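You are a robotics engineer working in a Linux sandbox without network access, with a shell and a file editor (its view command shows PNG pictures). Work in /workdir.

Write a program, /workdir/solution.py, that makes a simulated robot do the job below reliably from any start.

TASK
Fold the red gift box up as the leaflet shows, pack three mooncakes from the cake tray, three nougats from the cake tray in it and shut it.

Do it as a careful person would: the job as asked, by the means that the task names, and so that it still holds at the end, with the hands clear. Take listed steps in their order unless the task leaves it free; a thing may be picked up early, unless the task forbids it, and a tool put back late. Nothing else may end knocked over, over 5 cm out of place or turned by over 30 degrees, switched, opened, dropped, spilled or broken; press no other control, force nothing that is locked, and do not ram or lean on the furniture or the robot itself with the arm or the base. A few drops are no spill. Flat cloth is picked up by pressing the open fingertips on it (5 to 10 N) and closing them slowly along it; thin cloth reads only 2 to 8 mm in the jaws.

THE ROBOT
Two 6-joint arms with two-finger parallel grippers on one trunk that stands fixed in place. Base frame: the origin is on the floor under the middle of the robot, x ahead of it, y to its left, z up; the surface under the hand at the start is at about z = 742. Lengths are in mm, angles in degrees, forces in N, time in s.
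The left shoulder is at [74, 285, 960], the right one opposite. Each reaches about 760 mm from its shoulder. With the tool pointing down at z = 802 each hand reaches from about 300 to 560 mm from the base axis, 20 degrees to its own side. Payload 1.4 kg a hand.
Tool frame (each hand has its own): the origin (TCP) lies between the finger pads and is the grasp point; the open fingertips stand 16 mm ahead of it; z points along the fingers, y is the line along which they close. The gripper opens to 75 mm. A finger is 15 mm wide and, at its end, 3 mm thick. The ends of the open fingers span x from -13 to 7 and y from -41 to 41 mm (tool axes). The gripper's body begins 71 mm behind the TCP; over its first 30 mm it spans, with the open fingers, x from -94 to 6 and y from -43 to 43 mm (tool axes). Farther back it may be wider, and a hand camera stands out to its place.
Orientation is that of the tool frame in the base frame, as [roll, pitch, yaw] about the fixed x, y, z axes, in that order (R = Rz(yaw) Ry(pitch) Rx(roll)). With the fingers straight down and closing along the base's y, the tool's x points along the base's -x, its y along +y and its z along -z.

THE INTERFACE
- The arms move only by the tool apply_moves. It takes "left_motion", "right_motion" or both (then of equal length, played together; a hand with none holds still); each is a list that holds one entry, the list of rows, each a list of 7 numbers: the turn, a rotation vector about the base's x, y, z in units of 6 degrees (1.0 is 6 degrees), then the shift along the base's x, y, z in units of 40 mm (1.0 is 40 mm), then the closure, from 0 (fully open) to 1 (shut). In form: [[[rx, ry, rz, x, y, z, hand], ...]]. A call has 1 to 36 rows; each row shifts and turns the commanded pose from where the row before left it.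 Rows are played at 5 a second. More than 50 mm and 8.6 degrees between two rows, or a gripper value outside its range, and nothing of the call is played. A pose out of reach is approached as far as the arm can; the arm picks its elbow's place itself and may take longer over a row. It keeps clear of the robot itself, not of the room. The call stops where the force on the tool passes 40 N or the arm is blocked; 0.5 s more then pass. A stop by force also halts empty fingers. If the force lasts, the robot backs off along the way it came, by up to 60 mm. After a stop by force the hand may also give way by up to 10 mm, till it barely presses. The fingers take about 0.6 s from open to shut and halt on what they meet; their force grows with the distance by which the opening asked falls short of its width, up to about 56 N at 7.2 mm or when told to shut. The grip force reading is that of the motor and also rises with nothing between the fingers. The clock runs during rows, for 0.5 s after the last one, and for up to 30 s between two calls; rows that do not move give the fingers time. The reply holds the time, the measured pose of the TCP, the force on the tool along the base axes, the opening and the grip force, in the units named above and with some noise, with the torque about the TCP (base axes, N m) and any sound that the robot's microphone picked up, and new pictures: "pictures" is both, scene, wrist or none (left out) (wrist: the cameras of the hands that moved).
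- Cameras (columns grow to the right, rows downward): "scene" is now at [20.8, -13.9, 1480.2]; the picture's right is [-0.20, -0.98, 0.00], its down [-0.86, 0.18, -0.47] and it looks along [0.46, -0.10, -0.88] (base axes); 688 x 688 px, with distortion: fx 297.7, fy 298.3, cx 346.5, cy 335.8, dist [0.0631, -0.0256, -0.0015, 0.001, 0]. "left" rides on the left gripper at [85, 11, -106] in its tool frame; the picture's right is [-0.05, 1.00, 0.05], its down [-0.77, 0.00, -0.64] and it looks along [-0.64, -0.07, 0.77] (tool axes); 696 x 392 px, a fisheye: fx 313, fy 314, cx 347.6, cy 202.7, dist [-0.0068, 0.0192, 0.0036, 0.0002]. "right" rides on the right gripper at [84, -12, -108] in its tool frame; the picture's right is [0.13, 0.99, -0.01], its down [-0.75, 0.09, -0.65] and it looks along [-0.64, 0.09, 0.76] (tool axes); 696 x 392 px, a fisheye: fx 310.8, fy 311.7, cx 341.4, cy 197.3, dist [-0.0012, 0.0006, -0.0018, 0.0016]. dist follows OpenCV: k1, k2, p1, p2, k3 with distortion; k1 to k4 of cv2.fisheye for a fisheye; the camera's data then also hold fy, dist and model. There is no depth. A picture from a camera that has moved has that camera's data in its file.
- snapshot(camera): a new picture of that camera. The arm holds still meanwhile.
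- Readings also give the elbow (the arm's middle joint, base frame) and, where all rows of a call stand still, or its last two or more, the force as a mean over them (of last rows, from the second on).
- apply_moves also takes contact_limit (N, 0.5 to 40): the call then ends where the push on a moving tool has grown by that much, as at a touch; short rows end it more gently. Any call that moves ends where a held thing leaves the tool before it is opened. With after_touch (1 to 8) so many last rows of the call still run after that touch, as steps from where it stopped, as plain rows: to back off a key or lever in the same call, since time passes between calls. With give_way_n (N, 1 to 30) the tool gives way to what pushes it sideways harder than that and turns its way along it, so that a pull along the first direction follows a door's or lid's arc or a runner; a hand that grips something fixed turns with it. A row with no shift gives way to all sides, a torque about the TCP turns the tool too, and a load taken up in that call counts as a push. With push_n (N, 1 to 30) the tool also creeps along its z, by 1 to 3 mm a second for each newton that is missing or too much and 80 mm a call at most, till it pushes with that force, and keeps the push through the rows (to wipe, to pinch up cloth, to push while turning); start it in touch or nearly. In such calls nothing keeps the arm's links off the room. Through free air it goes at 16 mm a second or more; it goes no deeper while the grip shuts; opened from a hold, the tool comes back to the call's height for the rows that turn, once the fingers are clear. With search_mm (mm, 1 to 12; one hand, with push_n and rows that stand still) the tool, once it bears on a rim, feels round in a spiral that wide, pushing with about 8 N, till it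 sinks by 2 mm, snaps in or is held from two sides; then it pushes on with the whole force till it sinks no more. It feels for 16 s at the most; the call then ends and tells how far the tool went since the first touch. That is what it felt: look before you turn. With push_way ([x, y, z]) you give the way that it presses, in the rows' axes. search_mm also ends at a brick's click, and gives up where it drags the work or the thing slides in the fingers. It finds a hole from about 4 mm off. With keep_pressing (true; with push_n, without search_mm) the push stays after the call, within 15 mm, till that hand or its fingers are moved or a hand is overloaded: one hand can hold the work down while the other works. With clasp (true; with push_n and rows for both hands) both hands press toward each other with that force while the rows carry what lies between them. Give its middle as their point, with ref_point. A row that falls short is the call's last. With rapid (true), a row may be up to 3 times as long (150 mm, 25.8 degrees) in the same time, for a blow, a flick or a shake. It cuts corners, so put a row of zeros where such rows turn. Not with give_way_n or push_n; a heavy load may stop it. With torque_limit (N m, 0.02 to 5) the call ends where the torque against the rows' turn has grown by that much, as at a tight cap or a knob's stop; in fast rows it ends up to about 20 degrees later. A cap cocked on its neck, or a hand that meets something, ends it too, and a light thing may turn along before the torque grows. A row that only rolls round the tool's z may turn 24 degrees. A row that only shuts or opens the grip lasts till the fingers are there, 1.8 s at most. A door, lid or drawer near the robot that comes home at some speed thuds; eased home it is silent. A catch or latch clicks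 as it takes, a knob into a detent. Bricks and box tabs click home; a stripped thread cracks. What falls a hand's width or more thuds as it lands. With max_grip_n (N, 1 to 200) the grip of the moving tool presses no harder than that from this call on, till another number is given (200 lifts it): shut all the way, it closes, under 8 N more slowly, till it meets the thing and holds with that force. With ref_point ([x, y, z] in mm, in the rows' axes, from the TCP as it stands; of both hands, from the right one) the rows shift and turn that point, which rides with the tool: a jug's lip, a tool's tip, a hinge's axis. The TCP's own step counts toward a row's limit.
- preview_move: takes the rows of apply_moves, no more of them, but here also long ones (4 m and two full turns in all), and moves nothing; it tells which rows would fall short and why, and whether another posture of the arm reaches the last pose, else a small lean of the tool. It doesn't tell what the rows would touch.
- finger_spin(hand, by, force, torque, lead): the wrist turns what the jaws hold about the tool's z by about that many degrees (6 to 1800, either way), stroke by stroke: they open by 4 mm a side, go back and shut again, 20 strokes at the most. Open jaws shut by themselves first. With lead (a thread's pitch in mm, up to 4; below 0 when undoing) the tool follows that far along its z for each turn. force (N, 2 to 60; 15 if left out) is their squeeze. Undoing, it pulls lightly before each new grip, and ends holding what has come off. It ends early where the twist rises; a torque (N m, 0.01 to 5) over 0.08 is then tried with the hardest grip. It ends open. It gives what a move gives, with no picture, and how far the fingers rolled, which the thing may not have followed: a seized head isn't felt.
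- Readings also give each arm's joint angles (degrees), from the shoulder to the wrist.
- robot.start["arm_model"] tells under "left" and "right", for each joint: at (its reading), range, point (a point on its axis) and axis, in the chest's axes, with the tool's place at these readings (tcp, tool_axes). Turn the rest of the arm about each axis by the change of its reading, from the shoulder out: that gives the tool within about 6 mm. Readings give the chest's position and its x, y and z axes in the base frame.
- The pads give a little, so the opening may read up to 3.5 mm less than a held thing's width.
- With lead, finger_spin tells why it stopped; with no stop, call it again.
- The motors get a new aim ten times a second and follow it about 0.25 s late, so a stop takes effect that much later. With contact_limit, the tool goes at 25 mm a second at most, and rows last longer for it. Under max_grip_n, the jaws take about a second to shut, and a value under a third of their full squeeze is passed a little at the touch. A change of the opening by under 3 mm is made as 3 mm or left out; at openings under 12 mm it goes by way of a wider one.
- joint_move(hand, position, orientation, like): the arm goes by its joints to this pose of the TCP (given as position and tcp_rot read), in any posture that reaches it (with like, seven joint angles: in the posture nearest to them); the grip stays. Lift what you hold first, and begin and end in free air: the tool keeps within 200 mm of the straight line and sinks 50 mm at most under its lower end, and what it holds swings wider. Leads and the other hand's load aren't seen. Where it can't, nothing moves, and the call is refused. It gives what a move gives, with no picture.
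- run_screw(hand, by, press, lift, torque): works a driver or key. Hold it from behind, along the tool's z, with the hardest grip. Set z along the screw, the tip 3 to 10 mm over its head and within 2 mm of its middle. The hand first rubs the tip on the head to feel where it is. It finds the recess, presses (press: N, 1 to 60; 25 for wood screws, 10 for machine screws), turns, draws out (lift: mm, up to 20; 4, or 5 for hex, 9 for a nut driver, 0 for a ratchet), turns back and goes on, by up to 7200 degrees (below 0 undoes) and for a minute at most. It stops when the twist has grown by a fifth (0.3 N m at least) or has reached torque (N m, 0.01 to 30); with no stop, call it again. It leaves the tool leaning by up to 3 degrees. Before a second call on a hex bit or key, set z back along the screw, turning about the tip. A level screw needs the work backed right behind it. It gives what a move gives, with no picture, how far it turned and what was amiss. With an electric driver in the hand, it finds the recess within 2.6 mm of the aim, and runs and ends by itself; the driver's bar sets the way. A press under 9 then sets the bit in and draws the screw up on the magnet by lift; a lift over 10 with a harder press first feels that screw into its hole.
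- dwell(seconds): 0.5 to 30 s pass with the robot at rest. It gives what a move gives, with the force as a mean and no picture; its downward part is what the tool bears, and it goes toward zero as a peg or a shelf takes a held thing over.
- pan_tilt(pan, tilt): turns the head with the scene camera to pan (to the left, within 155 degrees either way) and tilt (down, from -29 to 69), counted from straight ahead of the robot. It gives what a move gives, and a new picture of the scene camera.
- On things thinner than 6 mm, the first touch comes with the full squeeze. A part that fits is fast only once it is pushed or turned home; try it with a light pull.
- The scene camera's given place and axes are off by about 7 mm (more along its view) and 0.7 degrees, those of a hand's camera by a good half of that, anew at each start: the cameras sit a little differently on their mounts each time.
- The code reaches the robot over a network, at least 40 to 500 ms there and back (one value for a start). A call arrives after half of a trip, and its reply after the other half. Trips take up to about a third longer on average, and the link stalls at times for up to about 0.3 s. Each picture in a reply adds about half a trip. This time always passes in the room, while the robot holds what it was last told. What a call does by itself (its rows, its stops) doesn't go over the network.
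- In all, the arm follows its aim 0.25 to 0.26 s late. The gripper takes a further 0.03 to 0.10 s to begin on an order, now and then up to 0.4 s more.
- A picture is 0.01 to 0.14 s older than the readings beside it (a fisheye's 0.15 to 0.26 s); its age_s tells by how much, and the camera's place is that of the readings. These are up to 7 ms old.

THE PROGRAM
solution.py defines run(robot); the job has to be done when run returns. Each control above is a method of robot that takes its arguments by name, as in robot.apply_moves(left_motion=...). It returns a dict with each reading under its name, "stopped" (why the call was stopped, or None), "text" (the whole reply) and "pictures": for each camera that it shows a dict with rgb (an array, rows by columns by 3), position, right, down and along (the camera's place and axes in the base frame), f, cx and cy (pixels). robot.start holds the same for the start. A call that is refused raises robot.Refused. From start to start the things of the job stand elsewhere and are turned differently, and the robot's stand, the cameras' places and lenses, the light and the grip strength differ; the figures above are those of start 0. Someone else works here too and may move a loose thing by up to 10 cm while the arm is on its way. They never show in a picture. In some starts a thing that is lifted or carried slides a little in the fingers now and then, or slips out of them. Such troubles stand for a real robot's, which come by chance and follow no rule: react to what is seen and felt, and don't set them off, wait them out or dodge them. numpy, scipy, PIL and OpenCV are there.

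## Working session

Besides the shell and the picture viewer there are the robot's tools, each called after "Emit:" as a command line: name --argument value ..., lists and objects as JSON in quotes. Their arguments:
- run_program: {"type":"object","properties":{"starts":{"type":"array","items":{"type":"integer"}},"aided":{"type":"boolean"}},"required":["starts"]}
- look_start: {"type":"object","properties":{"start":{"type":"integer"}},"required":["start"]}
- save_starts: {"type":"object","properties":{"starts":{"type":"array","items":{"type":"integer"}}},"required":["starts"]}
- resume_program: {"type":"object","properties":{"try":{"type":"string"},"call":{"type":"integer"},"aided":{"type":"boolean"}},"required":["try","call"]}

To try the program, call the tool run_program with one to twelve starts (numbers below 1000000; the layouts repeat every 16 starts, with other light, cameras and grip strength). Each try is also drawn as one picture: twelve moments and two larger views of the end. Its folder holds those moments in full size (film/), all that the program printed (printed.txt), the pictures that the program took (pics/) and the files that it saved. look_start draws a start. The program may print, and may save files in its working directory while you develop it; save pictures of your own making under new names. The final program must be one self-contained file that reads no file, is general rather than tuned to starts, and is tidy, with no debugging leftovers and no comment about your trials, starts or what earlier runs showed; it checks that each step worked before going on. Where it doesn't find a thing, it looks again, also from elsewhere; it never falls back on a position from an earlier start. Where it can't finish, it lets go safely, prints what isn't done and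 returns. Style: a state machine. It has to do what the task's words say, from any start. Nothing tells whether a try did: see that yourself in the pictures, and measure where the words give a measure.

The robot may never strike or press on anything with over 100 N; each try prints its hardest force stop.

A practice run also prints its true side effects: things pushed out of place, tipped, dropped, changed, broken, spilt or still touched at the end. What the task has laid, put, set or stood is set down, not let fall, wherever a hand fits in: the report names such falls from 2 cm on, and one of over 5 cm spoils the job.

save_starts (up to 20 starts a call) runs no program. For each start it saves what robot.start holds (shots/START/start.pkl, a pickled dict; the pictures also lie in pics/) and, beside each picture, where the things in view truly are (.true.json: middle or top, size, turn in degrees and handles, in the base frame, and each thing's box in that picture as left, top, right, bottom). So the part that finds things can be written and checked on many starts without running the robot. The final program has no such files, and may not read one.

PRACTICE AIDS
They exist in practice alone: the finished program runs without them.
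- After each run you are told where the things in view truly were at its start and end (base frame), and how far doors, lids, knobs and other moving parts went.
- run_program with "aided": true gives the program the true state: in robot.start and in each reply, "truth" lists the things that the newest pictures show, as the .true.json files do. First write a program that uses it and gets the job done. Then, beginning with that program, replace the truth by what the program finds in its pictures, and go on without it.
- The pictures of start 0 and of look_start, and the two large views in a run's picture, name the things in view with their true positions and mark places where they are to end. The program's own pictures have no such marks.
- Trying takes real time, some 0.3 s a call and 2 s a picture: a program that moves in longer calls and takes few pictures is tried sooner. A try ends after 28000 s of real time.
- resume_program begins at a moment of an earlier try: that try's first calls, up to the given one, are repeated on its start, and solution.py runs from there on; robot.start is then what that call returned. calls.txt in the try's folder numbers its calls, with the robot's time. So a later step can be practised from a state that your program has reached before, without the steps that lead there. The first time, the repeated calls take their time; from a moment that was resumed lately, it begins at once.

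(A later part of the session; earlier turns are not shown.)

```bash
cd /workdir && ls && wc -l src/* dev/*.py
```

```text
dev
pics
runs
shots
solution.py
src
start0
tmp
  262 src/a_geometry.py
  265 src/b_sight.py
  148 src/c_arms.py
  303 src/d_job.py
    9 dev/b.py
   26 dev/col.py
   19 dev/colfit.py
   16 dev/e1.py
    9 dev/e2.py
    6 dev/e3.py
   19 dev/e4.py
   20 dev/e5.py
   35 dev/fake.py
   16 dev/feas.py
   53 dev/fit0.py
   62 dev/harness.py
   91 dev/lib0.py
   11 dev/mk.py
   14 dev/ov.py
   30 dev/p.py
   18 dev/s.py
   19 dev/t.py
   24 dev/v.py
 1475 total
```

```bash
cd /workdir && cat src/a_geometry.py
```

```text
"""Fold a flat gift box as its leaflet shows, pack the cakes in it and shut it.

Lengths are in mm, angles in degrees and forces in N. Poses are 4 x 4 matrices;
the pose of a hand is that of the point midway between its fingertips.
"""
import re
from collections import namedtuple
from itertools import product

import cv2
import numpy as np
from scipy.optimize import least_squares
from scipy.spatial.transform import Rotation

# ---------------------------------------------------------------- geometry

X, Y, Z = np.eye(3)


def turn(axis, degrees):
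    return cv2.Rodrigues(np.asarray(axis, float) * np.radians(degrees))[0]


def frame(rotation=np.eye(3), origin=(0, 0, 0)):
    pose = np.eye(4)
    pose[:3, :3], pose[:3, 3] = rotation, origin
    return pose


def about(point, axis, degrees):
    rotation = turn(axis, degrees)
    return frame(rotation, point - rotation @ point)


def shifted(pose, shift):
    return frame(pose[:3, :3], pose[:3, 3] + shift)


def apply(pose, points):
    return np.asarray(points, float) @ pose[:3, :3].T + pose[:3, 3]


def between(start, end):
    """The turn (a rotation vector) and the shift from one pose to another."""
    rotation = Rotation.from_matrix(end[:3, :3] @ start[:3, :3].T)
    return rotation.as_rotvec(degrees=True), end[:3, 3] - start[:3, 3]


def length(vectors):
    return np.linalg.norm(vectors, axis=-1)


def unit(vectors):
    return vectors / np.maximum(length(vectors), 1e-9)[..., None]


def heading(degrees):
    return turn(Z, degrees) @ X


def bearing(vector):
    return np.degrees(np.arctan2(vector[1], vector[0]))


def wrapped(degrees, period=360):
    return (degrees + period / 2) % period - period / 2


# ---------------------------------------------------------------- the arms

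HANDS = {"left": 1, "right": -1}
FOOT = {hand: np.array([60.0, 300 * side, 960]) for hand, side in HANDS.items()}
TIP = frame(origin=(2, 0, 16))
JOINT_RANGE = np.array([[-148, 173], [-88, 118], [14, 175], [-88, 88], [2, 178], [-118, 118]])
JOINT_STIFFNESS = np.array([310, 310, 310, 9.4, 9.4, 9.4]) * 1000 * np.pi / 180  # N mm per degree


def attitude(yaw, pitch=0, roll=0):
    """Fingers down with the camera trailing behind `yaw`; pitch points them ahead, roll to the left."""
    return turn(Z, yaw) @ turn(Y, -pitch) @ turn(X, roll) @ np.diag([-1.0, 1, -1])


def azimuth(hand, point):
    return bearing(point - FOOT[hand])


class Posture:
    """The joints of an arm that put its fingertips at a pose."""

    def __init__(self, hand, pose):
        side, foot, tool = HANDS[hand], FOOT[hand], pose[:3, :3]
        wrist = apply(pose, (-46, 0, -182.5))
        aim = azimuth(hand, wrist)
        out, across = heading(aim), heading(aim + 90)
        link = unit(tool[:, 2] - across * (tool[:, 2] @ across))
        shoulder, knuckle = foot + 20 * out, wrist - 74 * link
        span = knuckle - shoulder
        stretch = (span @ span - 264 ** 2 - 252.2 ** 2) / (2 * 264 * 252.2)
        bend = np.arccos(np.clip(stretch, -1, 1))
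        lift = np.arctan2(span @ out, span[2]) - np.arctan2(252.2 * np.sin(bend), 264 + 252.2 * np.cos(bend))
        elbow = shoulder + 264 * (out * np.sin(lift) + Z * np.cos(lift))
        slope = np.arctan2(link @ out, link[2]) % (2 * np.pi)
        swing = np.cross(across, link)
        spin = np.arctan2(np.cross(swing, tool[:, 0]) @ tool[:, 2], swing @ tool[:, 0])
        lift, bend, slope, lean, spin = np.degrees([lift, bend, slope, np.arcsin(tool[:, 2] @ across), spin])
        self.angles = np.array([-side * aim, lift, bend + 13.8, slope - lift - bend - 13.8,
                                90 + side * lean, -side * spin])
        self.margin = -90 * stretch if stretch > 1 else np.min([self.angles - JOINT_RANGE[:, 0],
                                                                JOINT_RANGE[:, 1] - self.angles])
        self.pose = pose
        self.points = np.array([foot, shoulder, elbow, knuckle, wrist, wrist])
        self.axes = np.array([Z, across, across, across, swing, tool[:, 2]])

    def displacement(self, offsets):
        """The motion of the hand when each joint turns by its offset."""
        return np.linalg.multi_dot([about(*joint) for joint in zip(self.points, self.axes, offsets)])

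    def torques(self, point, force):
        return (np.cross(point - self.points, force) * self.axes).sum(1)

    def led(self, force):
        """The pose to ask of the soft joints so that the fingertips push with a force."""
        return self.displacement(self.torques(self.pose[:3, 3], force) / JOINT_STIFFNESS) @ self.pose

    def weight(self):
        """The torque of the arm's own weight on each joint, in N m."""
        hand = self.torques(apply(self.pose, (-35, 0, -110)), -10 * Z)
        wrist = self.torques(self.points[3], -10 * Z) * [1, 1, 1, 0, 0, 0]
        elbow = self.torques(self.points[2], -12 * Z) * [1, 1, 0, 0, 0, 0]
        return (hand + wrist + elbow) / 1000

    def balls(self, opening):
        """Balls (x, y, z, radius) that cover fingers, hand, camera, wrist, forearm and upper arm, in this order."""
        half = opening / 2
        pair = np.array([(0, half + 2, -8, 8), (-10, half + 2, -28, 14), (-12, half + 6, -55, 18),
                         (-45, half + 6, -65, 18), (-17, max(22, half), -85, 24), (-70, max(22, half), -85, 24)])
        hand = np.r_[np.stack([pair, pair * (1, -1, 1, 1)], 1).reshape(-1, 4),
                     [(-46, 0, -120, 33), (-46, 0, -150, 33), (25, 0, -135, 16), (85, 0, -128, 26)]]
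        shoulder, elbow, knuckle, wrist = self.points[1:5]
        arm = np.r_[[wrist - 66 * self.axes[4], wrist, (wrist + knuckle) / 2],
                    np.linspace(knuckle, elbow + 40 * Z, 7), np.linspace(elbow, shoulder, 7)[:5]]
        radii = [39, 40, 46, 48, 42, 40, 42, 52, 62, 62] + [55] * 5
        return np.r_[np.c_[apply(self.pose, hand[:, :3]), hand[:, 3]], np.c_[arm, radii]]


def gap(balls, others):
    return (length(balls[:, None, :3] - others[:, :3]) - balls[:, None, 3] - others[:, 3]).min(initial=99)


def deck_gap(balls):
    """The room between an arm and the deck on which the arms stand."""
    return (np.hypot(np.maximum(balls[:, 0] - 150, 0), np.maximum(balls[:, 2] - 895, 0)) - balls[:, 3]).min()


# ---------------------------------------------------------------- the box

# The flat blank in the box frame: the origin is in the middle of the floor, x points to the
# right side and y to the lid. The first two corners of an outline are the ends of its crease.
CARD = 3.0
Panel = namedtuple("Panel", "parent corners hinge outward")


def make_panels():
    outlines = {
        "floor": (None, [(-101.5, -86.5), (101.5, -86.5), (101.5, 86.7), (-101.5, 86.7)]),
        "front wall": ("floor", [(-103, -86.5), (103, -86.5), (103, -139.6), (-103, -139.6)]),
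        "wall top": ("front wall", [(-100, -139.6), (100, -139.6), (100, -146.4), (-100, -146.4)]),
        "inner wall": ("wall top", [(-99, -146.4), (99, -146.4), (96.5, -196), (-96.5, -196)]),
        "back wall": ("floor", [(-103, 86.7), (103, 86.7), (103, 140), (-103, 140)]),
        "lid": ("back wall", [(-97, 140), (97, 140), (97, 303), (-97, 303)]),
        "lid flap": ("lid", [(-90, 303), (90, 303), (80, 347), (-80, 347)]),
    }
    ear = np.array([(104, 83.3), (152.5, 83.3), (152.5, 122.5), (142.5, 142.5), (104, 142.5)])
    wall = np.array([(101.5, -84), (101.5, 84), (154.5, 84), (154.5, -84)])
    wing = np.array([(97, 295.5), (97, 146.5), (112, 155), (126, 171), (141, 196), (141, 279)])
    for side, sign in (("left", -1), ("right", 1)):
        outlines[side + " side"] = ("floor", wall * (sign, 1))
        outlines[side + " front ear"] = (side + " side", ear * (sign, -1))
        outlines[side + " back ear"] = (side + " side", ear * (sign, 1))
        outlines[side + " lid wing"] = ("lid", wing * (sign, 1))
    panels = {}
    for name, (parent, outline) in outlines.items():
        corners = np.c_[outline, np.zeros(len(outline))]
        hinge = corners[:2].mean(0)
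        normal = unit(np.cross(corners[1] - corners[0], Z))
        panels[name] = Panel(parent, corners, hinge, normal * np.sign(normal @ (corners[2] - hinge)))
    return panels


PANELS = make_panels()
FOLDS = list(PANELS)[1:]


def panel_poses(box, angles):
    """For each panel, the pose that takes the flat blank to where that panel is."""
    poses = {"floor": box}
    for name in FOLDS:
        parent, _, hinge, outward = PANELS[name]
        poses[name] = poses[parent] @ about(hinge, np.cross(outward, Z), angles[name])
    return poses


def carried_by(fold, name):
    return name is not None and (name == fold or carried_by(fold, PANELS[name].parent))


def borders(corners):
    """The start, the end and the outward normal of each border of a convex outline."""
    ends = np.roll(corners, -1, 0)
    normals = unit(np.cross(ends - corners, Z))
    return corners, ends, normals * np.sign(normals[0] @ (corners[0] - corners.mean(0)))


def make_marks():
    """Points along all borders: their panel, place and outward normal, and whether the card is cut there."""
    marks = []
    for index, (name, panel) in enumerate(PANELS.items()):
        creases = [other.hinge for key, other in PANELS.items() if name in (key, other.parent)]
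        for start, end, normal in zip(*borders(panel.corners)):
            cut = all(abs((hinge - start) @ normal) > 1 for hinge in creases)
            for share in np.linspace(0, 1, int(length(end - start) / 5) + 2)[1:-1]:
                marks.append((index, start + share * (end - start), normal, cut))
    return [np.array(column) for column in zip(*marks)]


MARK_PANEL, MARK_PLACE, MARK_NORMAL, MARK_CUT = make_marks()
BORDERS = [borders(panel.corners) for panel in PANELS.values()]
OUTLINE = np.concatenate([panel.corners for panel in PANELS.values()])
CARRIES = np.array([[carried_by(fold, name) for fold in FOLDS] for name in PANELS])


def standing(poses):
    """Small balls along the borders of all panels that stand up from the table."""
    points = np.concatenate([apply(pose, MARK_PLACE[MARK_PANEL == index][::3])
                             for index, pose in enumerate(poses.values())])
    points = points[points[:, 2] > poses["floor"][2, 3] + 10]
    return np.c_[points, np.full(len(points), CARD)]


class Crease:
    """A crease in the room, with the ways in which its panel points and moves at each angle."""

    def __init__(self, poses, name):
        panel = PANELS[name]
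        pose = poses[panel.parent]
        self.middle = apply(pose, panel.hinge)
        self.flat, self.normal = pose[:3, :3] @ panel.outward, pose[:3, 2]
        self.axis = np.cross(self.flat, self.normal)
        self.span = length(panel.corners[1] - panel.corners[0])
        self.depth = ((panel.corners - panel.hinge) @ panel.outward).max()

    def radial(self, angle):
        return turn(self.axis, angle) @ self.flat

    def onward(self, angle):
        return self.radial(angle + 90)

    def push(self, angle, radius):
        """The force that bends the crease this far."""
        return self.onward(angle) * 0.014 * self.span * (11 + angle - 0.6 * max(angle - 35, 0)) / radius
```

```bash
cd /workdir && cat src/c_arms.py
```

```text
# ---------------------------------------------------------------- moving

OPEN = 75.0
Goal = namedtuple("Goal", "pose opening force", defaults=(None, np.zeros(3)))


class Trouble(Exception):
    """A step did not go as planned."""


def other(hand):
    return "right" if hand == "left" else "left"


def leaning(hand, point, degrees, toward=0):
    """The turn that tilts downward fingers away from their arm's foot, or `toward` degrees left of that."""
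    return turn(heading(azimuth(hand, point) + toward - 90), degrees)


def within_reach(hand, pose):
    """The pose, with the fingers leaning outward as far as the arm needs."""
    for _ in range(15):
        posture = Posture(hand, pose)
        if posture.angles[2] > 30 and posture.angles[3] < 80:
            break
        pose = about(pose[:3, 3], posture.axes[1], -3) @ pose
    return pose


def raised(goal, height):
    return goal._replace(pose=shifted(goal.pose, height * Z))


class Arms:
    """Moves the hands to true poses, and leads the soft joints so that they give a wanted force."""

    def __init__(self, robot, belief):
        self.robot, self.belief, self.reading = robot, belief, robot.start
        self.command = {hand: self.read(hand) for hand in HANDS}
        self.opening = {hand: self.width(hand) for hand in HANDS}

    def read(self, hand):
        rotation = Rotation.from_euler("xyz", self.reading[hand + "_tcp_rot"], degrees=True)
        return frame(rotation.as_matrix(), self.reading[hand + "_position"]) @ TIP

    def pose(self, hand):
        return self.belief.arm_error(hand, Posture(hand, self.read(hand))) @ self.read(hand)

    def tip(self, hand):
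        return self.pose(hand)[:3, 3]

    def width(self, hand):
        return self.reading[hand + "_gripper_width"]

    def force(self, hand):
        return np.array(self.reading[hand + "_contact_force"])

    def aim(self, hand, goal):
        pose = goal.pose
        for _ in range(2):
            pose = np.linalg.inv(self.belief.arm_error(hand, Posture(hand, pose))) @ goal.pose
        return Posture(hand, pose).led(goal.force)

    def move(self, step=40.0, settle=0, options=(), **paths):
        """Take hands through lists of goals, `step` mm a row; tell why that was stopped, if it was."""
        track = {hand: [(self.command[hand], self.opening[hand])] for hand in paths}
        for goals in zip(*paths.values()):
            legs = {hand: between(track[hand][-1][0], self.aim(hand, goal)) for hand, goal in zip(paths, goals)}
            count = int(max(max(length(spin) / 8, length(shift) / step) for spin, shift in legs.values())) + 1
            for (hand, (spin, shift)), goal in zip(legs.items(), goals):
                pose, opening = track[hand][-1]
                change = 0 if goal.opening is None else goal.opening - opening
                track[hand] += [(frame(turn(spin, share) @ pose[:3, :3], pose[:3, 3] + share * shift),
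                                 opening + share * change) for share in np.arange(1, count + 1) / count]
        for points in track.values():
            points += points[-1:] * settle
        for first in range(0, len(points) - 1, 36):
            parts = {hand: points[first:first + 37] for hand, points in track.items()}
            motions = {hand + "_motion": [list(map(self.row, part, part[1:]))] for hand, part in parts.items()}
            self.reading = self.robot.apply_moves(**motions, **dict(options))
            short = {hand: int(row) for hand, row in re.findall(r"(\w+) hand out of reach.*?row (\d+)", self.reading["text"])}
            for hand, part in parts.items():
                self.command[hand], self.opening[hand] = part[min(short.values(), default=-1) - (hand in short)]
            if self.reading["stopped"] and not short:
                self.command = {hand: self.read(hand) for hand in HANDS}
            if self.reading["stopped"] or short:
                raise Trouble(self.reading["stopped"] or "a hand fell short of its goal")

    @staticmethod
    def row(start, end):
        spin, shift = between(*(pose @ np.linalg.inv(TIP) for pose, _ in (start, end)))
        return np.r_[spin / 6, shift / 40, np.clip(1 - end[1] / OPEN, 0, 1)].tolist()

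    def route(self, hand, goal, height):
        """Goals that take a hand up to a height, across, and down; it turns at the end that is on its own side."""
        start, end = (within_reach(hand, shifted(pose, Z * max(height - pose[2, 3], 0)))
                      for pose in (self.pose(hand), goal.pose))
        yaws = [bearing(posture.axes[1]) - 90 + HANDS[hand] * posture.angles[5]
                for posture in (Posture(hand, start), Posture(hand, end))]
        lean, shift = between(*(frame(turn(Z, -yaw) @ pose[:3, :3], pose[:3, 3]) for yaw, pose in zip(yaws, (start, end))))
        goals = []
        for share in np.linspace(0, 1, 9):
            turned = np.clip(2 * share - (shift[1] * HANDS[hand] > 0), 0, 1)
            spin = turn(Z, np.interp(turned, (0, 1), yaws)) @ turn(lean, turned) @ turn(Z, -yaws[0])
            pose = within_reach(hand, frame(spin @ start[:3, :3], start[:3, 3] + share * shift))
            if 0 < share < 1:
                pose = shifted(pose, X * max(20 - deck_gap(Posture(hand, pose).balls(OPEN)), 0))
            goals.append(Goal(pose, np.interp(share, (0, 1), (self.opening[hand], goal.opening))))
        return goals + [goal]

    def travel(self, height, **goals):
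        """Take hands over a height to their goals; one waits where it would come near the other."""
        routes = {hand: [Goal(self.pose(hand), self.opening[hand])] for hand in HANDS}
        for hand, goal in goals.items():
            routes[hand] += self.route(hand, goal, height)
        left, right = ([Posture(hand, goal.pose).balls(goal.opening) for goal in routes[hand]] for hand in HANDS)
        timings = {(0, 0): (25, [])}
        for i, j in list(np.ndindex(len(left), len(right)))[1:]:
            room, steps = max((timings[key] for key in ((i - 1, j - 1), (i - 1, j), (i, j - 1)) if key in timings),
                              key=lambda timing: timing[0] - 0.5 * len(timing[1]))
            timings[i, j] = min(room, gap(left[i], right[j])), steps + [dict(left=i, right=j)]
        self.move(48, 1, **{hand: [routes[hand][step[hand]] for step in timings[i, j][1]] for hand in goals})
        for hand in goals:  # rows are relative, so in free air their sum is drawn toward the reading
            spin, shift = between(self.command[hand], self.read(hand))
            lost = length(spin) > 2.5 or length(shift) > 10
            self.command[hand] = self.read(hand) if lost else shifted(self.command[hand], 0.25 * shift)

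    def touch(self, **goals):
        """Lower hands through their goals until they bear on something; tell how far above the goals that is."""
        self.move(8, **{hand: [Goal(shifted(goal.pose, 3 * Z))] for hand, goal in goals.items()})
        friction, heights = {hand: np.clip(self.force(hand)[2], 0, 6) for hand in goals}, {}
        for height in np.arange(1, -10, -1.5):
            self.move(**{hand: [Goal(shifted(goals[hand].pose, height * Z), None, -2 * Z)] for hand in goals.keys() - heights})
            for hand in goals.keys() - heights:
                if self.force(hand)[2] > friction[hand] + 4:
                    heights[hand] = self.tip(hand)[2] - goals[hand].pose[2, 3]
            if len(heights) == len(goals):
                return heights
        raise Trouble("the fingertips found nothing to bear on")

    def wait(self, seconds):
        self.reading = self.robot.dwell(seconds=seconds)

    def view(self, camera):
        picture = self.robot.snapshot(camera=camera)["pictures"][camera]
        return View(camera, picture, {hand: Posture(hand, self.read(hand)) for hand in HANDS})
```

```bash
cd /workdir && cat src/d_job.py
```

```text
# ---------------------------------------------------------------- choosing how to work

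HOLD = 20
PRISE = 12
Way = namedtuple("Way", "cost hand goals choice")
Hook = namedtuple("Hook", "along side lean pitch opening")
Stance = namedtuple("Stance", "spin lean toward")
LEANS = ((0, 0), (12, 0), (24, 0), (20, -60), (20, 60), (30, -80), (30, 80))
STANCES = [Stance(spin, *lean) for spin in (-95, -45, 0, 45, 95) for lean in LEANS]


def reachable(way, obstacles=None):
    """The way with a cost for its lack of room, and the balls that its arm sweeps; None if it is out of reach."""
    margins, balls, room = [], [], 99
    for goal in way.goals:
        posture = Posture(way.hand, goal.pose)
        if posture.margin < 5:
            return None
        margins.append(posture.margin)
        balls.append(posture.balls(goal.opening))
        if obstacles is not None:
            room = min(room, gap(balls[-1], obstacles))
        if length(goal.force) > 2:  # the robot also judges the pose that is asked of it
            posture = Posture(way.hand, posture.led(goal.force))
            margins.append(posture.margin)
            balls.append(posture.balls(goal.opening)[8:])
    balls = np.concatenate(balls)
    room = min(room, deck_gap(balls) - 10)
    if room < 2 or min(margins) < 5:
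        return None
    return way._replace(cost=way.cost + 1.5 * max(18 - min(margins), 0) + max(15 - room, 0)), balls


def cheapest(ways, count, obstacles=None):
    options = filter(None, (reachable(way, obstacles) for way in ways))
    return sorted(options, key=lambda option: option[0].cost)[:count]


def peg(hand, stance, point):
    """The pose of shut fingers that are used as a peg."""
    return frame(leaning(hand, point, stance.lean, stance.toward) @ attitude(azimuth(hand, point) + stance.spin), point)


def presses(hand, boxes, spots, load):
    """The ways to keep the shut fingertips on a spot of the box frame while the box takes these poses."""
    ways = []
    for spot in spots:
        for stance in STANCES:
            goals = [Goal(peg(hand, stance, apply(box, (*spot, CARD / 2))), 0, -load * Z) for box in boxes]
            stretch = max(60 - Posture(hand, goals[0].pose).angles[2], 0)  # a stretched arm misreads forces
            ways.append(Way(0.3 * stance.lean + 0.02 * abs(stance.spin) + 0.02 * load * stretch, hand, goals, (spot, stance)))
    return ways


def pair_up(strokes, box, spots, obstacles):
    """The best stroke of one hand together with the best way for the other to hold the card down."""
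    pairs = []
    for hand in HANDS:
        options = cheapest([way for way in strokes if way.hand == hand], 30)
        holds = cheapest(presses(other(hand), [box], spots, HOLD), 999, obstacles) if options else []
        for stroke, swept in options:
            goal = stroke.goals[1]
            for hold, balls in holds:
                lever = np.cross(goal.pose[:3, 3] - hold.goals[0].pose[:3, 3], goal.force)[2]
                room = gap(swept, balls)
                if room > 20:
                    pairs.append((stroke.cost + hold.cost + 0.08 * abs(lever) + max(45 - room, 0), stroke, hold))
    if not pairs:
        raise Trouble("the hands have no room to work together")
    return min(pairs, key=lambda pair: pair[0])[1:]


def on_panel(crease, hook, angle, overlap=0.0, effort=1.0):
    """The goal of open fingers whose outer pad raises a panel by its cut edge, and then pushes it over."""
    lean = np.interp(angle, (40, 70), (hook.lean, 0))
    opening = np.interp(angle, (45, 100), (hook.opening, 25))
    edge = crease.middle + hook.along * crease.axis + crease.depth * crease.radial(angle) - CARD / 2 * crease.onward(angle)
    point = edge - overlap * crease.radial(max(angle, 90 - lean)) + opening / 2 * crease.onward(90 - lean)
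    force = crease.push(angle, crease.depth - 8) - np.interp(angle, (15, 35, 65), (6, 4, 0)) * crease.radial(angle)
    rotation = turn(crease.axis, -lean) @ attitude(bearing(crease.axis * hook.side), hook.pitch)
    return Goal(frame(rotation, point), opening, effort * force)


def prising(crease, hook, angle):
    push = np.interp(angle, (2, 12), (7, PRISE))
    return on_panel(crease, hook, angle)._replace(force=np.interp(angle, (0, 12), (-1, 2)) * Z - push * crease.flat)


def beside_panel(crease, hook, room=5.0, angle=0.0, overlap=0.0):
    goal = on_panel(crease, hook, angle, overlap, 0)
    return goal._replace(pose=shifted(goal.pose, room * crease.flat))


def on_ear(crease, rotation, angle, room=0):
    """The goal of shut fingers that turn an ear in; they first push on its end, which does not tip the side over."""
    radius, behind, thrust = (np.interp(angle, (0, 20, 45, 90, 135), table)
                              for table in ((65, 64, 60, 42, 42), (0, 2, 6, 7, 11), (2, 4, 2.5, 0, 0)))
    point = (crease.middle + 14 * crease.axis * np.sign(crease.axis[2])
             + (radius + room) * crease.radial(angle) - behind * crease.onward(angle))
    force = crease.push(angle, radius) - thrust * crease.radial(angle)
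    return Goal(frame(rotation, point) @ frame(origin=(5, 0, 16)), 0, force * (room == 0))


def on_roll(crease, along, rotation, wall, knee, opening, inward=0.0, down=0.0):
    """The goal of fingers that roll the front up: the inner one pushes the inner wall over, the outer one backs the wall."""
    angle = wall + knee
    root = crease.middle + along * crease.axis + 53.1 * crease.radial(wall) + 6.8 * crease.radial(wall + knee / 2)
    point = root + 49.6 * crease.radial(angle) - 14 * crease.radial(max(angle, 90)) - CARD / 2 * crease.onward(angle)
    point += (np.interp(angle, (90, 170, 200), (5, 3, 0)) + opening / 2) * crease.flat
    return Goal(frame(rotation, point), opening, -inward * crease.flat - down * Z)


# ---------------------------------------------------------------- the job

class Job:
    def __init__(self, robot):
        self.belief = Belief()
        self.arms = Arms(robot, self.belief)

    @property
    def table(self):
        return self.belief.box[2, 3] - CARD / 2

    @property
    def headroom(self):
        return standing(self.belief.poses())[:, 2].max(initial=self.table + 40) + 25

    def stand_back(self):
        goals = {}
        for hand, place in (("left", (270, 430)), ("right", (270, -200))):
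            place = np.r_[place, self.table + 170]
            aim = bearing(apply(self.belief.box, (0, 50, 0)) - place)
            goals[hand] = Goal(within_reach(hand, frame(attitude(np.clip(aim, -60, 70)), place)), OPEN)
        self.arms.travel(self.headroom, **goals)

    def survey(self, *folds):
        """Look where the box is and how far these creases are bent."""
        self.stand_back()
        self.views = [self.arms.view(camera) for camera in ("scene", *HANDS)]
        self.belief.expect_box(self.belief.box, 5)
        for name in folds:
            self.belief.find_fold(self.views, name, np.arange(0, 130, 4.0))
            say("   scan", name, self.belief.angles[name])
        self.belief.update(self.views)

    def find_blank(self):
        arms, belief = self.arms, self.belief
        belief.mean[2] = TABLE_HEIGHT
        arms.travel(960, left=Goal(frame(attitude(60, 15), (200, 560, 980)), OPEN),
                    right=Goal(frame(attitude(-40, 15), (250, -500, 980)), OPEN))
        view = arms.view("scene")
        pose, share = view.flat_blank()
        belief.expect_box(pose, 0)
        belief.update([view])
        for hand in HANDS:
            for reach, spin, height in ((300, 0, 190), (400, -70, 110), (400, 70, 110), (430, 0, 70)):
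                foot = np.array([60, 300 * HANDS[hand], self.table + height])
                aim = bearing(belief.box[:3, 3] - foot)
                place = foot + min(length(belief.box[:3, 3] - foot), reach + 80) * heading(aim) - 60 * heading(aim + spin)
                arms.travel(0, **{hand: Goal(within_reach(hand, frame(attitude(aim + spin), place)), OPEN)})
                view = arms.view(hand)
                if hand in belief.mount or belief.find_mount(view):
                    belief.update([view])
            self.stand_back()

    def slide(self, target, spots):
        """Drag the card over the table: with one fingertip, or with two far apart to turn it."""
        arms, start = self.arms, self.belief.box
        spin, shift = between(start, target)
        boxes = [frame(turn(spin, share) @ start[:3, :3], start[:3, 3] + share * shift) for share in np.linspace(0, 1, 4)]
        obstacles = standing(self.belief.poses())
        options = {hand: cheapest(presses(hand, boxes, spots, 7), 999) for hand in HANDS}
        if length(spin) < 1:
            teams = [(way.cost + length(np.subtract(way.choice[0], (0, 60))), [way]) for hand in HANDS for way, _ in options[hand]]
        else:
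            teams = [(left.cost + right.cost - 0.2 * length(np.subtract(left.choice[0], right.choice[0])), [left, right])
                     for left, swept in options["left"] for right, balls in options["right"]
                     if length(np.subtract(left.choice[0], right.choice[0])) > 190 and gap(swept, balls) > 15]
        team = min(teams, key=lambda team: team[0])[1]
        say("   slide", [(way.hand, way.choice) for way in team])
        arms.travel(self.headroom, **{way.hand: Goal(shifted(way.goals[0].pose, 15 * Z), 0) for way in team})
        paths, heights = {}, arms.touch(**{way.hand: way.goals[0] for way in team})
        for way in team:
            poses = [raised(goal, heights[way.hand]).pose for goal in way.goals]
            pulls = [3 * unit(after[:3, 3] - before[:3, 3]) for before, after in zip(poses[:1] + poses, poses)]
            paths[way.hand] = [Goal(pose, 0, pull - 7 * Z) for pose, pull in zip(poses, pulls)]
        arms.move(12, **paths)
        arms.move(12, **{hand: [path[-1]._replace(pose=shifted(path[-1].pose, (path[-1].pose[:3, 3] - arms.tip(hand)) * (1, 1, 0)))]
                         for hand, path in paths.items()})
        ends = {hand: arms.pose(hand) for hand in paths}
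        arms.move(12, **{hand: [Goal(end), Goal(shifted(end, 20 * Z))] for hand, end in ends.items()})
        self.belief.expect_box(target, 10)
        self.survey()

    def team_up(self, strokes, spots, *states):
        """Choose a stroke, hold the card down with one hand and bring the other over the stroke's start."""
        obstacles = np.concatenate([standing(self.belief.poses(state)) for state in ({}, *states)])
        stroke, self.hold = pair_up(strokes, self.belief.box, spots, obstacles)
        say("   plan", stroke.hand, [round(float(c)) for c in stroke.choice if np.ndim(c) == 0], "%.0f" % stroke.cost, "hold", self.hold.choice[0], self.hold.choice[1][:], "%.0f" % self.hold.cost)
        self.actor, holder, press = stroke.hand, self.hold.hand, self.hold.goals[0]
        self.arms.travel(self.headroom, **{way.hand: Goal(shifted(way.goals[0].pose, 15 * Z), way.goals[0].opening)
                                           for way in (stroke, self.hold)})
        self.hold.goals[0] = raised(press, self.arms.touch(**{holder: press})[holder])
        self.arms.move(5, **{holder: self.hold.goals})
        return stroke

    def stroke(self, goals, step=8, settle=0):
        """Move the working hand while the holding hand takes up its push."""
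        spot = self.hold.goals[0].pose
        braces = [Goal(spot, 0, -HOLD * Z - goal.force * (0.55, 0.55, 0)) for goal in goals]
        self.arms.move(step, settle, **{self.actor: goals, self.hold.hand: braces})
        return self.arms.tip(self.actor)

    def let_go(self):
        spot = self.arms.pose(self.hold.hand)
        self.arms.move(10, **{self.hold.hand: [Goal(spot), Goal(shifted(spot, 15 * Z))]})

    def prise(self, crease, hook):
        """Press a pad against the cut edge of a flat panel, and lift that by friction until it stays ajar."""
        height = self.arms.touch(**{self.actor: beside_panel(crease, hook)})[self.actor]
        goals = [raised(prising(crease, hook, angle), height) for angle in np.r_[-1:7, 8:16:2, 16:41:4]]
        for part in (goals[:8], goals[8:]):
            if (part[-1].pose[:3, 3] - self.stroke(part, 45)) @ crease.flat > 30:
                raise Trouble("the fingertip slipped off the card's edge")
        self.stroke([on_panel(crease, hook, 36, 0, 0), beside_panel(crease, hook, 14, 25)], 20)

    def take_flat(self, crease, places, path, spots, *states):
        """Prise a panel off the table and set the pad deeper under its edge, ready for a path."""
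        hooks = [Hook(along, side, lean, pitch, opening) for along in places for side in (1, -1)
                 for pitch in (-10, 0, 12) for lean, opening in ((10, 40), (6, 72))]
        ways = [Way(0.1 * abs(hook.along) + hook.lean + 0.8 * abs(hook.pitch), hand,
                    [beside_panel(crease, hook), prising(crease, hook, 40)] + path(hook)[:0:-4], hook)
                for hand in HANDS for hook in hooks]
        hook = self.team_up(ways, spots, *states).choice
        self.prise(crease, hook)
        self.stroke([beside_panel(crease, hook, 10, 10, 8)])
        return hook

    def fold_flat_panel(self, name, spots, target):
        crease = Crease(self.belief.poses(), name)

        def path(hook):
            return [on_panel(crease, hook, angle, 9) for angle in np.linspace(12, target, 13)]

        goals = path(self.take_flat(crease, crease.span * np.linspace(-0.38, 0.38, 5), path, spots, {name: 90}, {name: target}))
        self.stroke(goals, 12)
        self.arms.wait(8)
        back = [Goal(goal.pose, goal.opening) for goal in goals[-2:-8:-1]]
        self.stroke(back + [raised(back[-1], 25)], 12)
        self.let_go()
        self.belief.expect_fold(name, 0.58 * target)
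        self.survey(name)

    def roll_front(self):
        crease, angles = Crease(self.belief.poses(), "front wall"), self.belief.angles
        rest = angles["front wall"], angles["wall top"] + angles["inner wall"]
        stages = [(*rest, 62)] + [(wall, knee + (rest[1] - 48) * (wall < 88) * 0.8, *more) for wall, knee, *more in ROLL]
        ways = []
        for hand, along, side, pitch in product(HANDS, (-25, 0, 25), (1, -1), (-10, 0, 12)):
            rotation = attitude(bearing(side * crease.axis), pitch)
            goals = [on_roll(crease, along, rotation, *stage) for stage in stages[::3]]
            goals[0] = goals[0]._replace(pose=shifted(goals[0].pose, 10 * crease.flat))
            ways.append(Way(0.2 * abs(along) + abs(pitch), hand, goals, (along, rotation)))
        way = self.team_up(ways, FLOOR_SPOTS, {"front wall": 90, "inner wall": 90})
        self.stroke(way.goals[:1])
        for stage in stages:
            self.stroke([on_roll(crease, *way.choice, *stage)], 10)
            for _ in range(15):
                if self.arms.force(self.actor)[2] > 20:
                    self.arms.wait(2)
        self.arms.wait(3)
        self.arms.view(self.actor)
        end = on_roll(crease, *way.choice, 90, 180, 10)._replace(opening=30)
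        self.stroke([end, end], 20)
        self.arms.view(self.actor)
        self.stroke([raised(end, 55)], 20)
        for name in ("front wall", "wall top", "inner wall"):
            self.belief.expect_fold(name, 90)
        self.let_go()
        self.survey("front wall", "left side", "right side")

    def fold_ear(self, name, target=138):
        crease, start = Crease(self.belief.poses(), name), self.belief.angles[name]
        ways = []
        for hand, (lean, toward), slant in product(HANDS, LEANS, (60, 85, 240, 265)):
            rotation = leaning(hand, crease.middle, lean, toward) @ attitude(bearing(crease.radial(slant)))
            goals = [on_ear(crease, rotation, start, 9)] + [on_ear(crease, rotation, angle) for angle in (20, 70, target)]
            ways.append(Way(0.5 * lean, hand, goals, rotation))
        rotation = self.team_up(ways, FLOOR_SPOTS, {name: 90}, {name: target}).choice
        for angles in np.linspace(start, target, 15).reshape(3, -1):
            self.stroke([on_ear(crease, rotation, angle) for angle in angles], 12)
        self.arms.wait(6)
        self.stroke([raised(on_ear(crease, rotation, target - 25, 1), height) for height in (0, 45)], 15)
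        self.belief.expect_fold(name, 0.58 * target)
        self.let_go()
        self.survey(name)


FLOOR_SPOTS = [(x, y) for x in (-75, -50, -25, 0, 25, 50, 75) for y in (-65, -32, 0, 32, 65)]

ROLL = ((8, 55, 62, 3, 0.5), (20, 62, 62, 3.3, 0.5), (35, 66, 62, 3, 0.7), (52, 69, 62, 2.7, 1.7), (70, 72, 62, 2, 2.6), (86, 76, 62, 1, 3.2),
        (90, 90, 62, 0, 5), (90, 104, 60, 0, 5), (90, 112, 56, 0, 5), (90, 120, 48, 0, 5), (90, 128, 40, 0, 5), (90, 136, 35, 0, 5), (90, 146, 30, 0, 4),
        (90, 158, 23, 0, 2), (90, 170, 16, 0, 1), (90, 180, 9), (90, 180, 5), (90, 180, 0))
```

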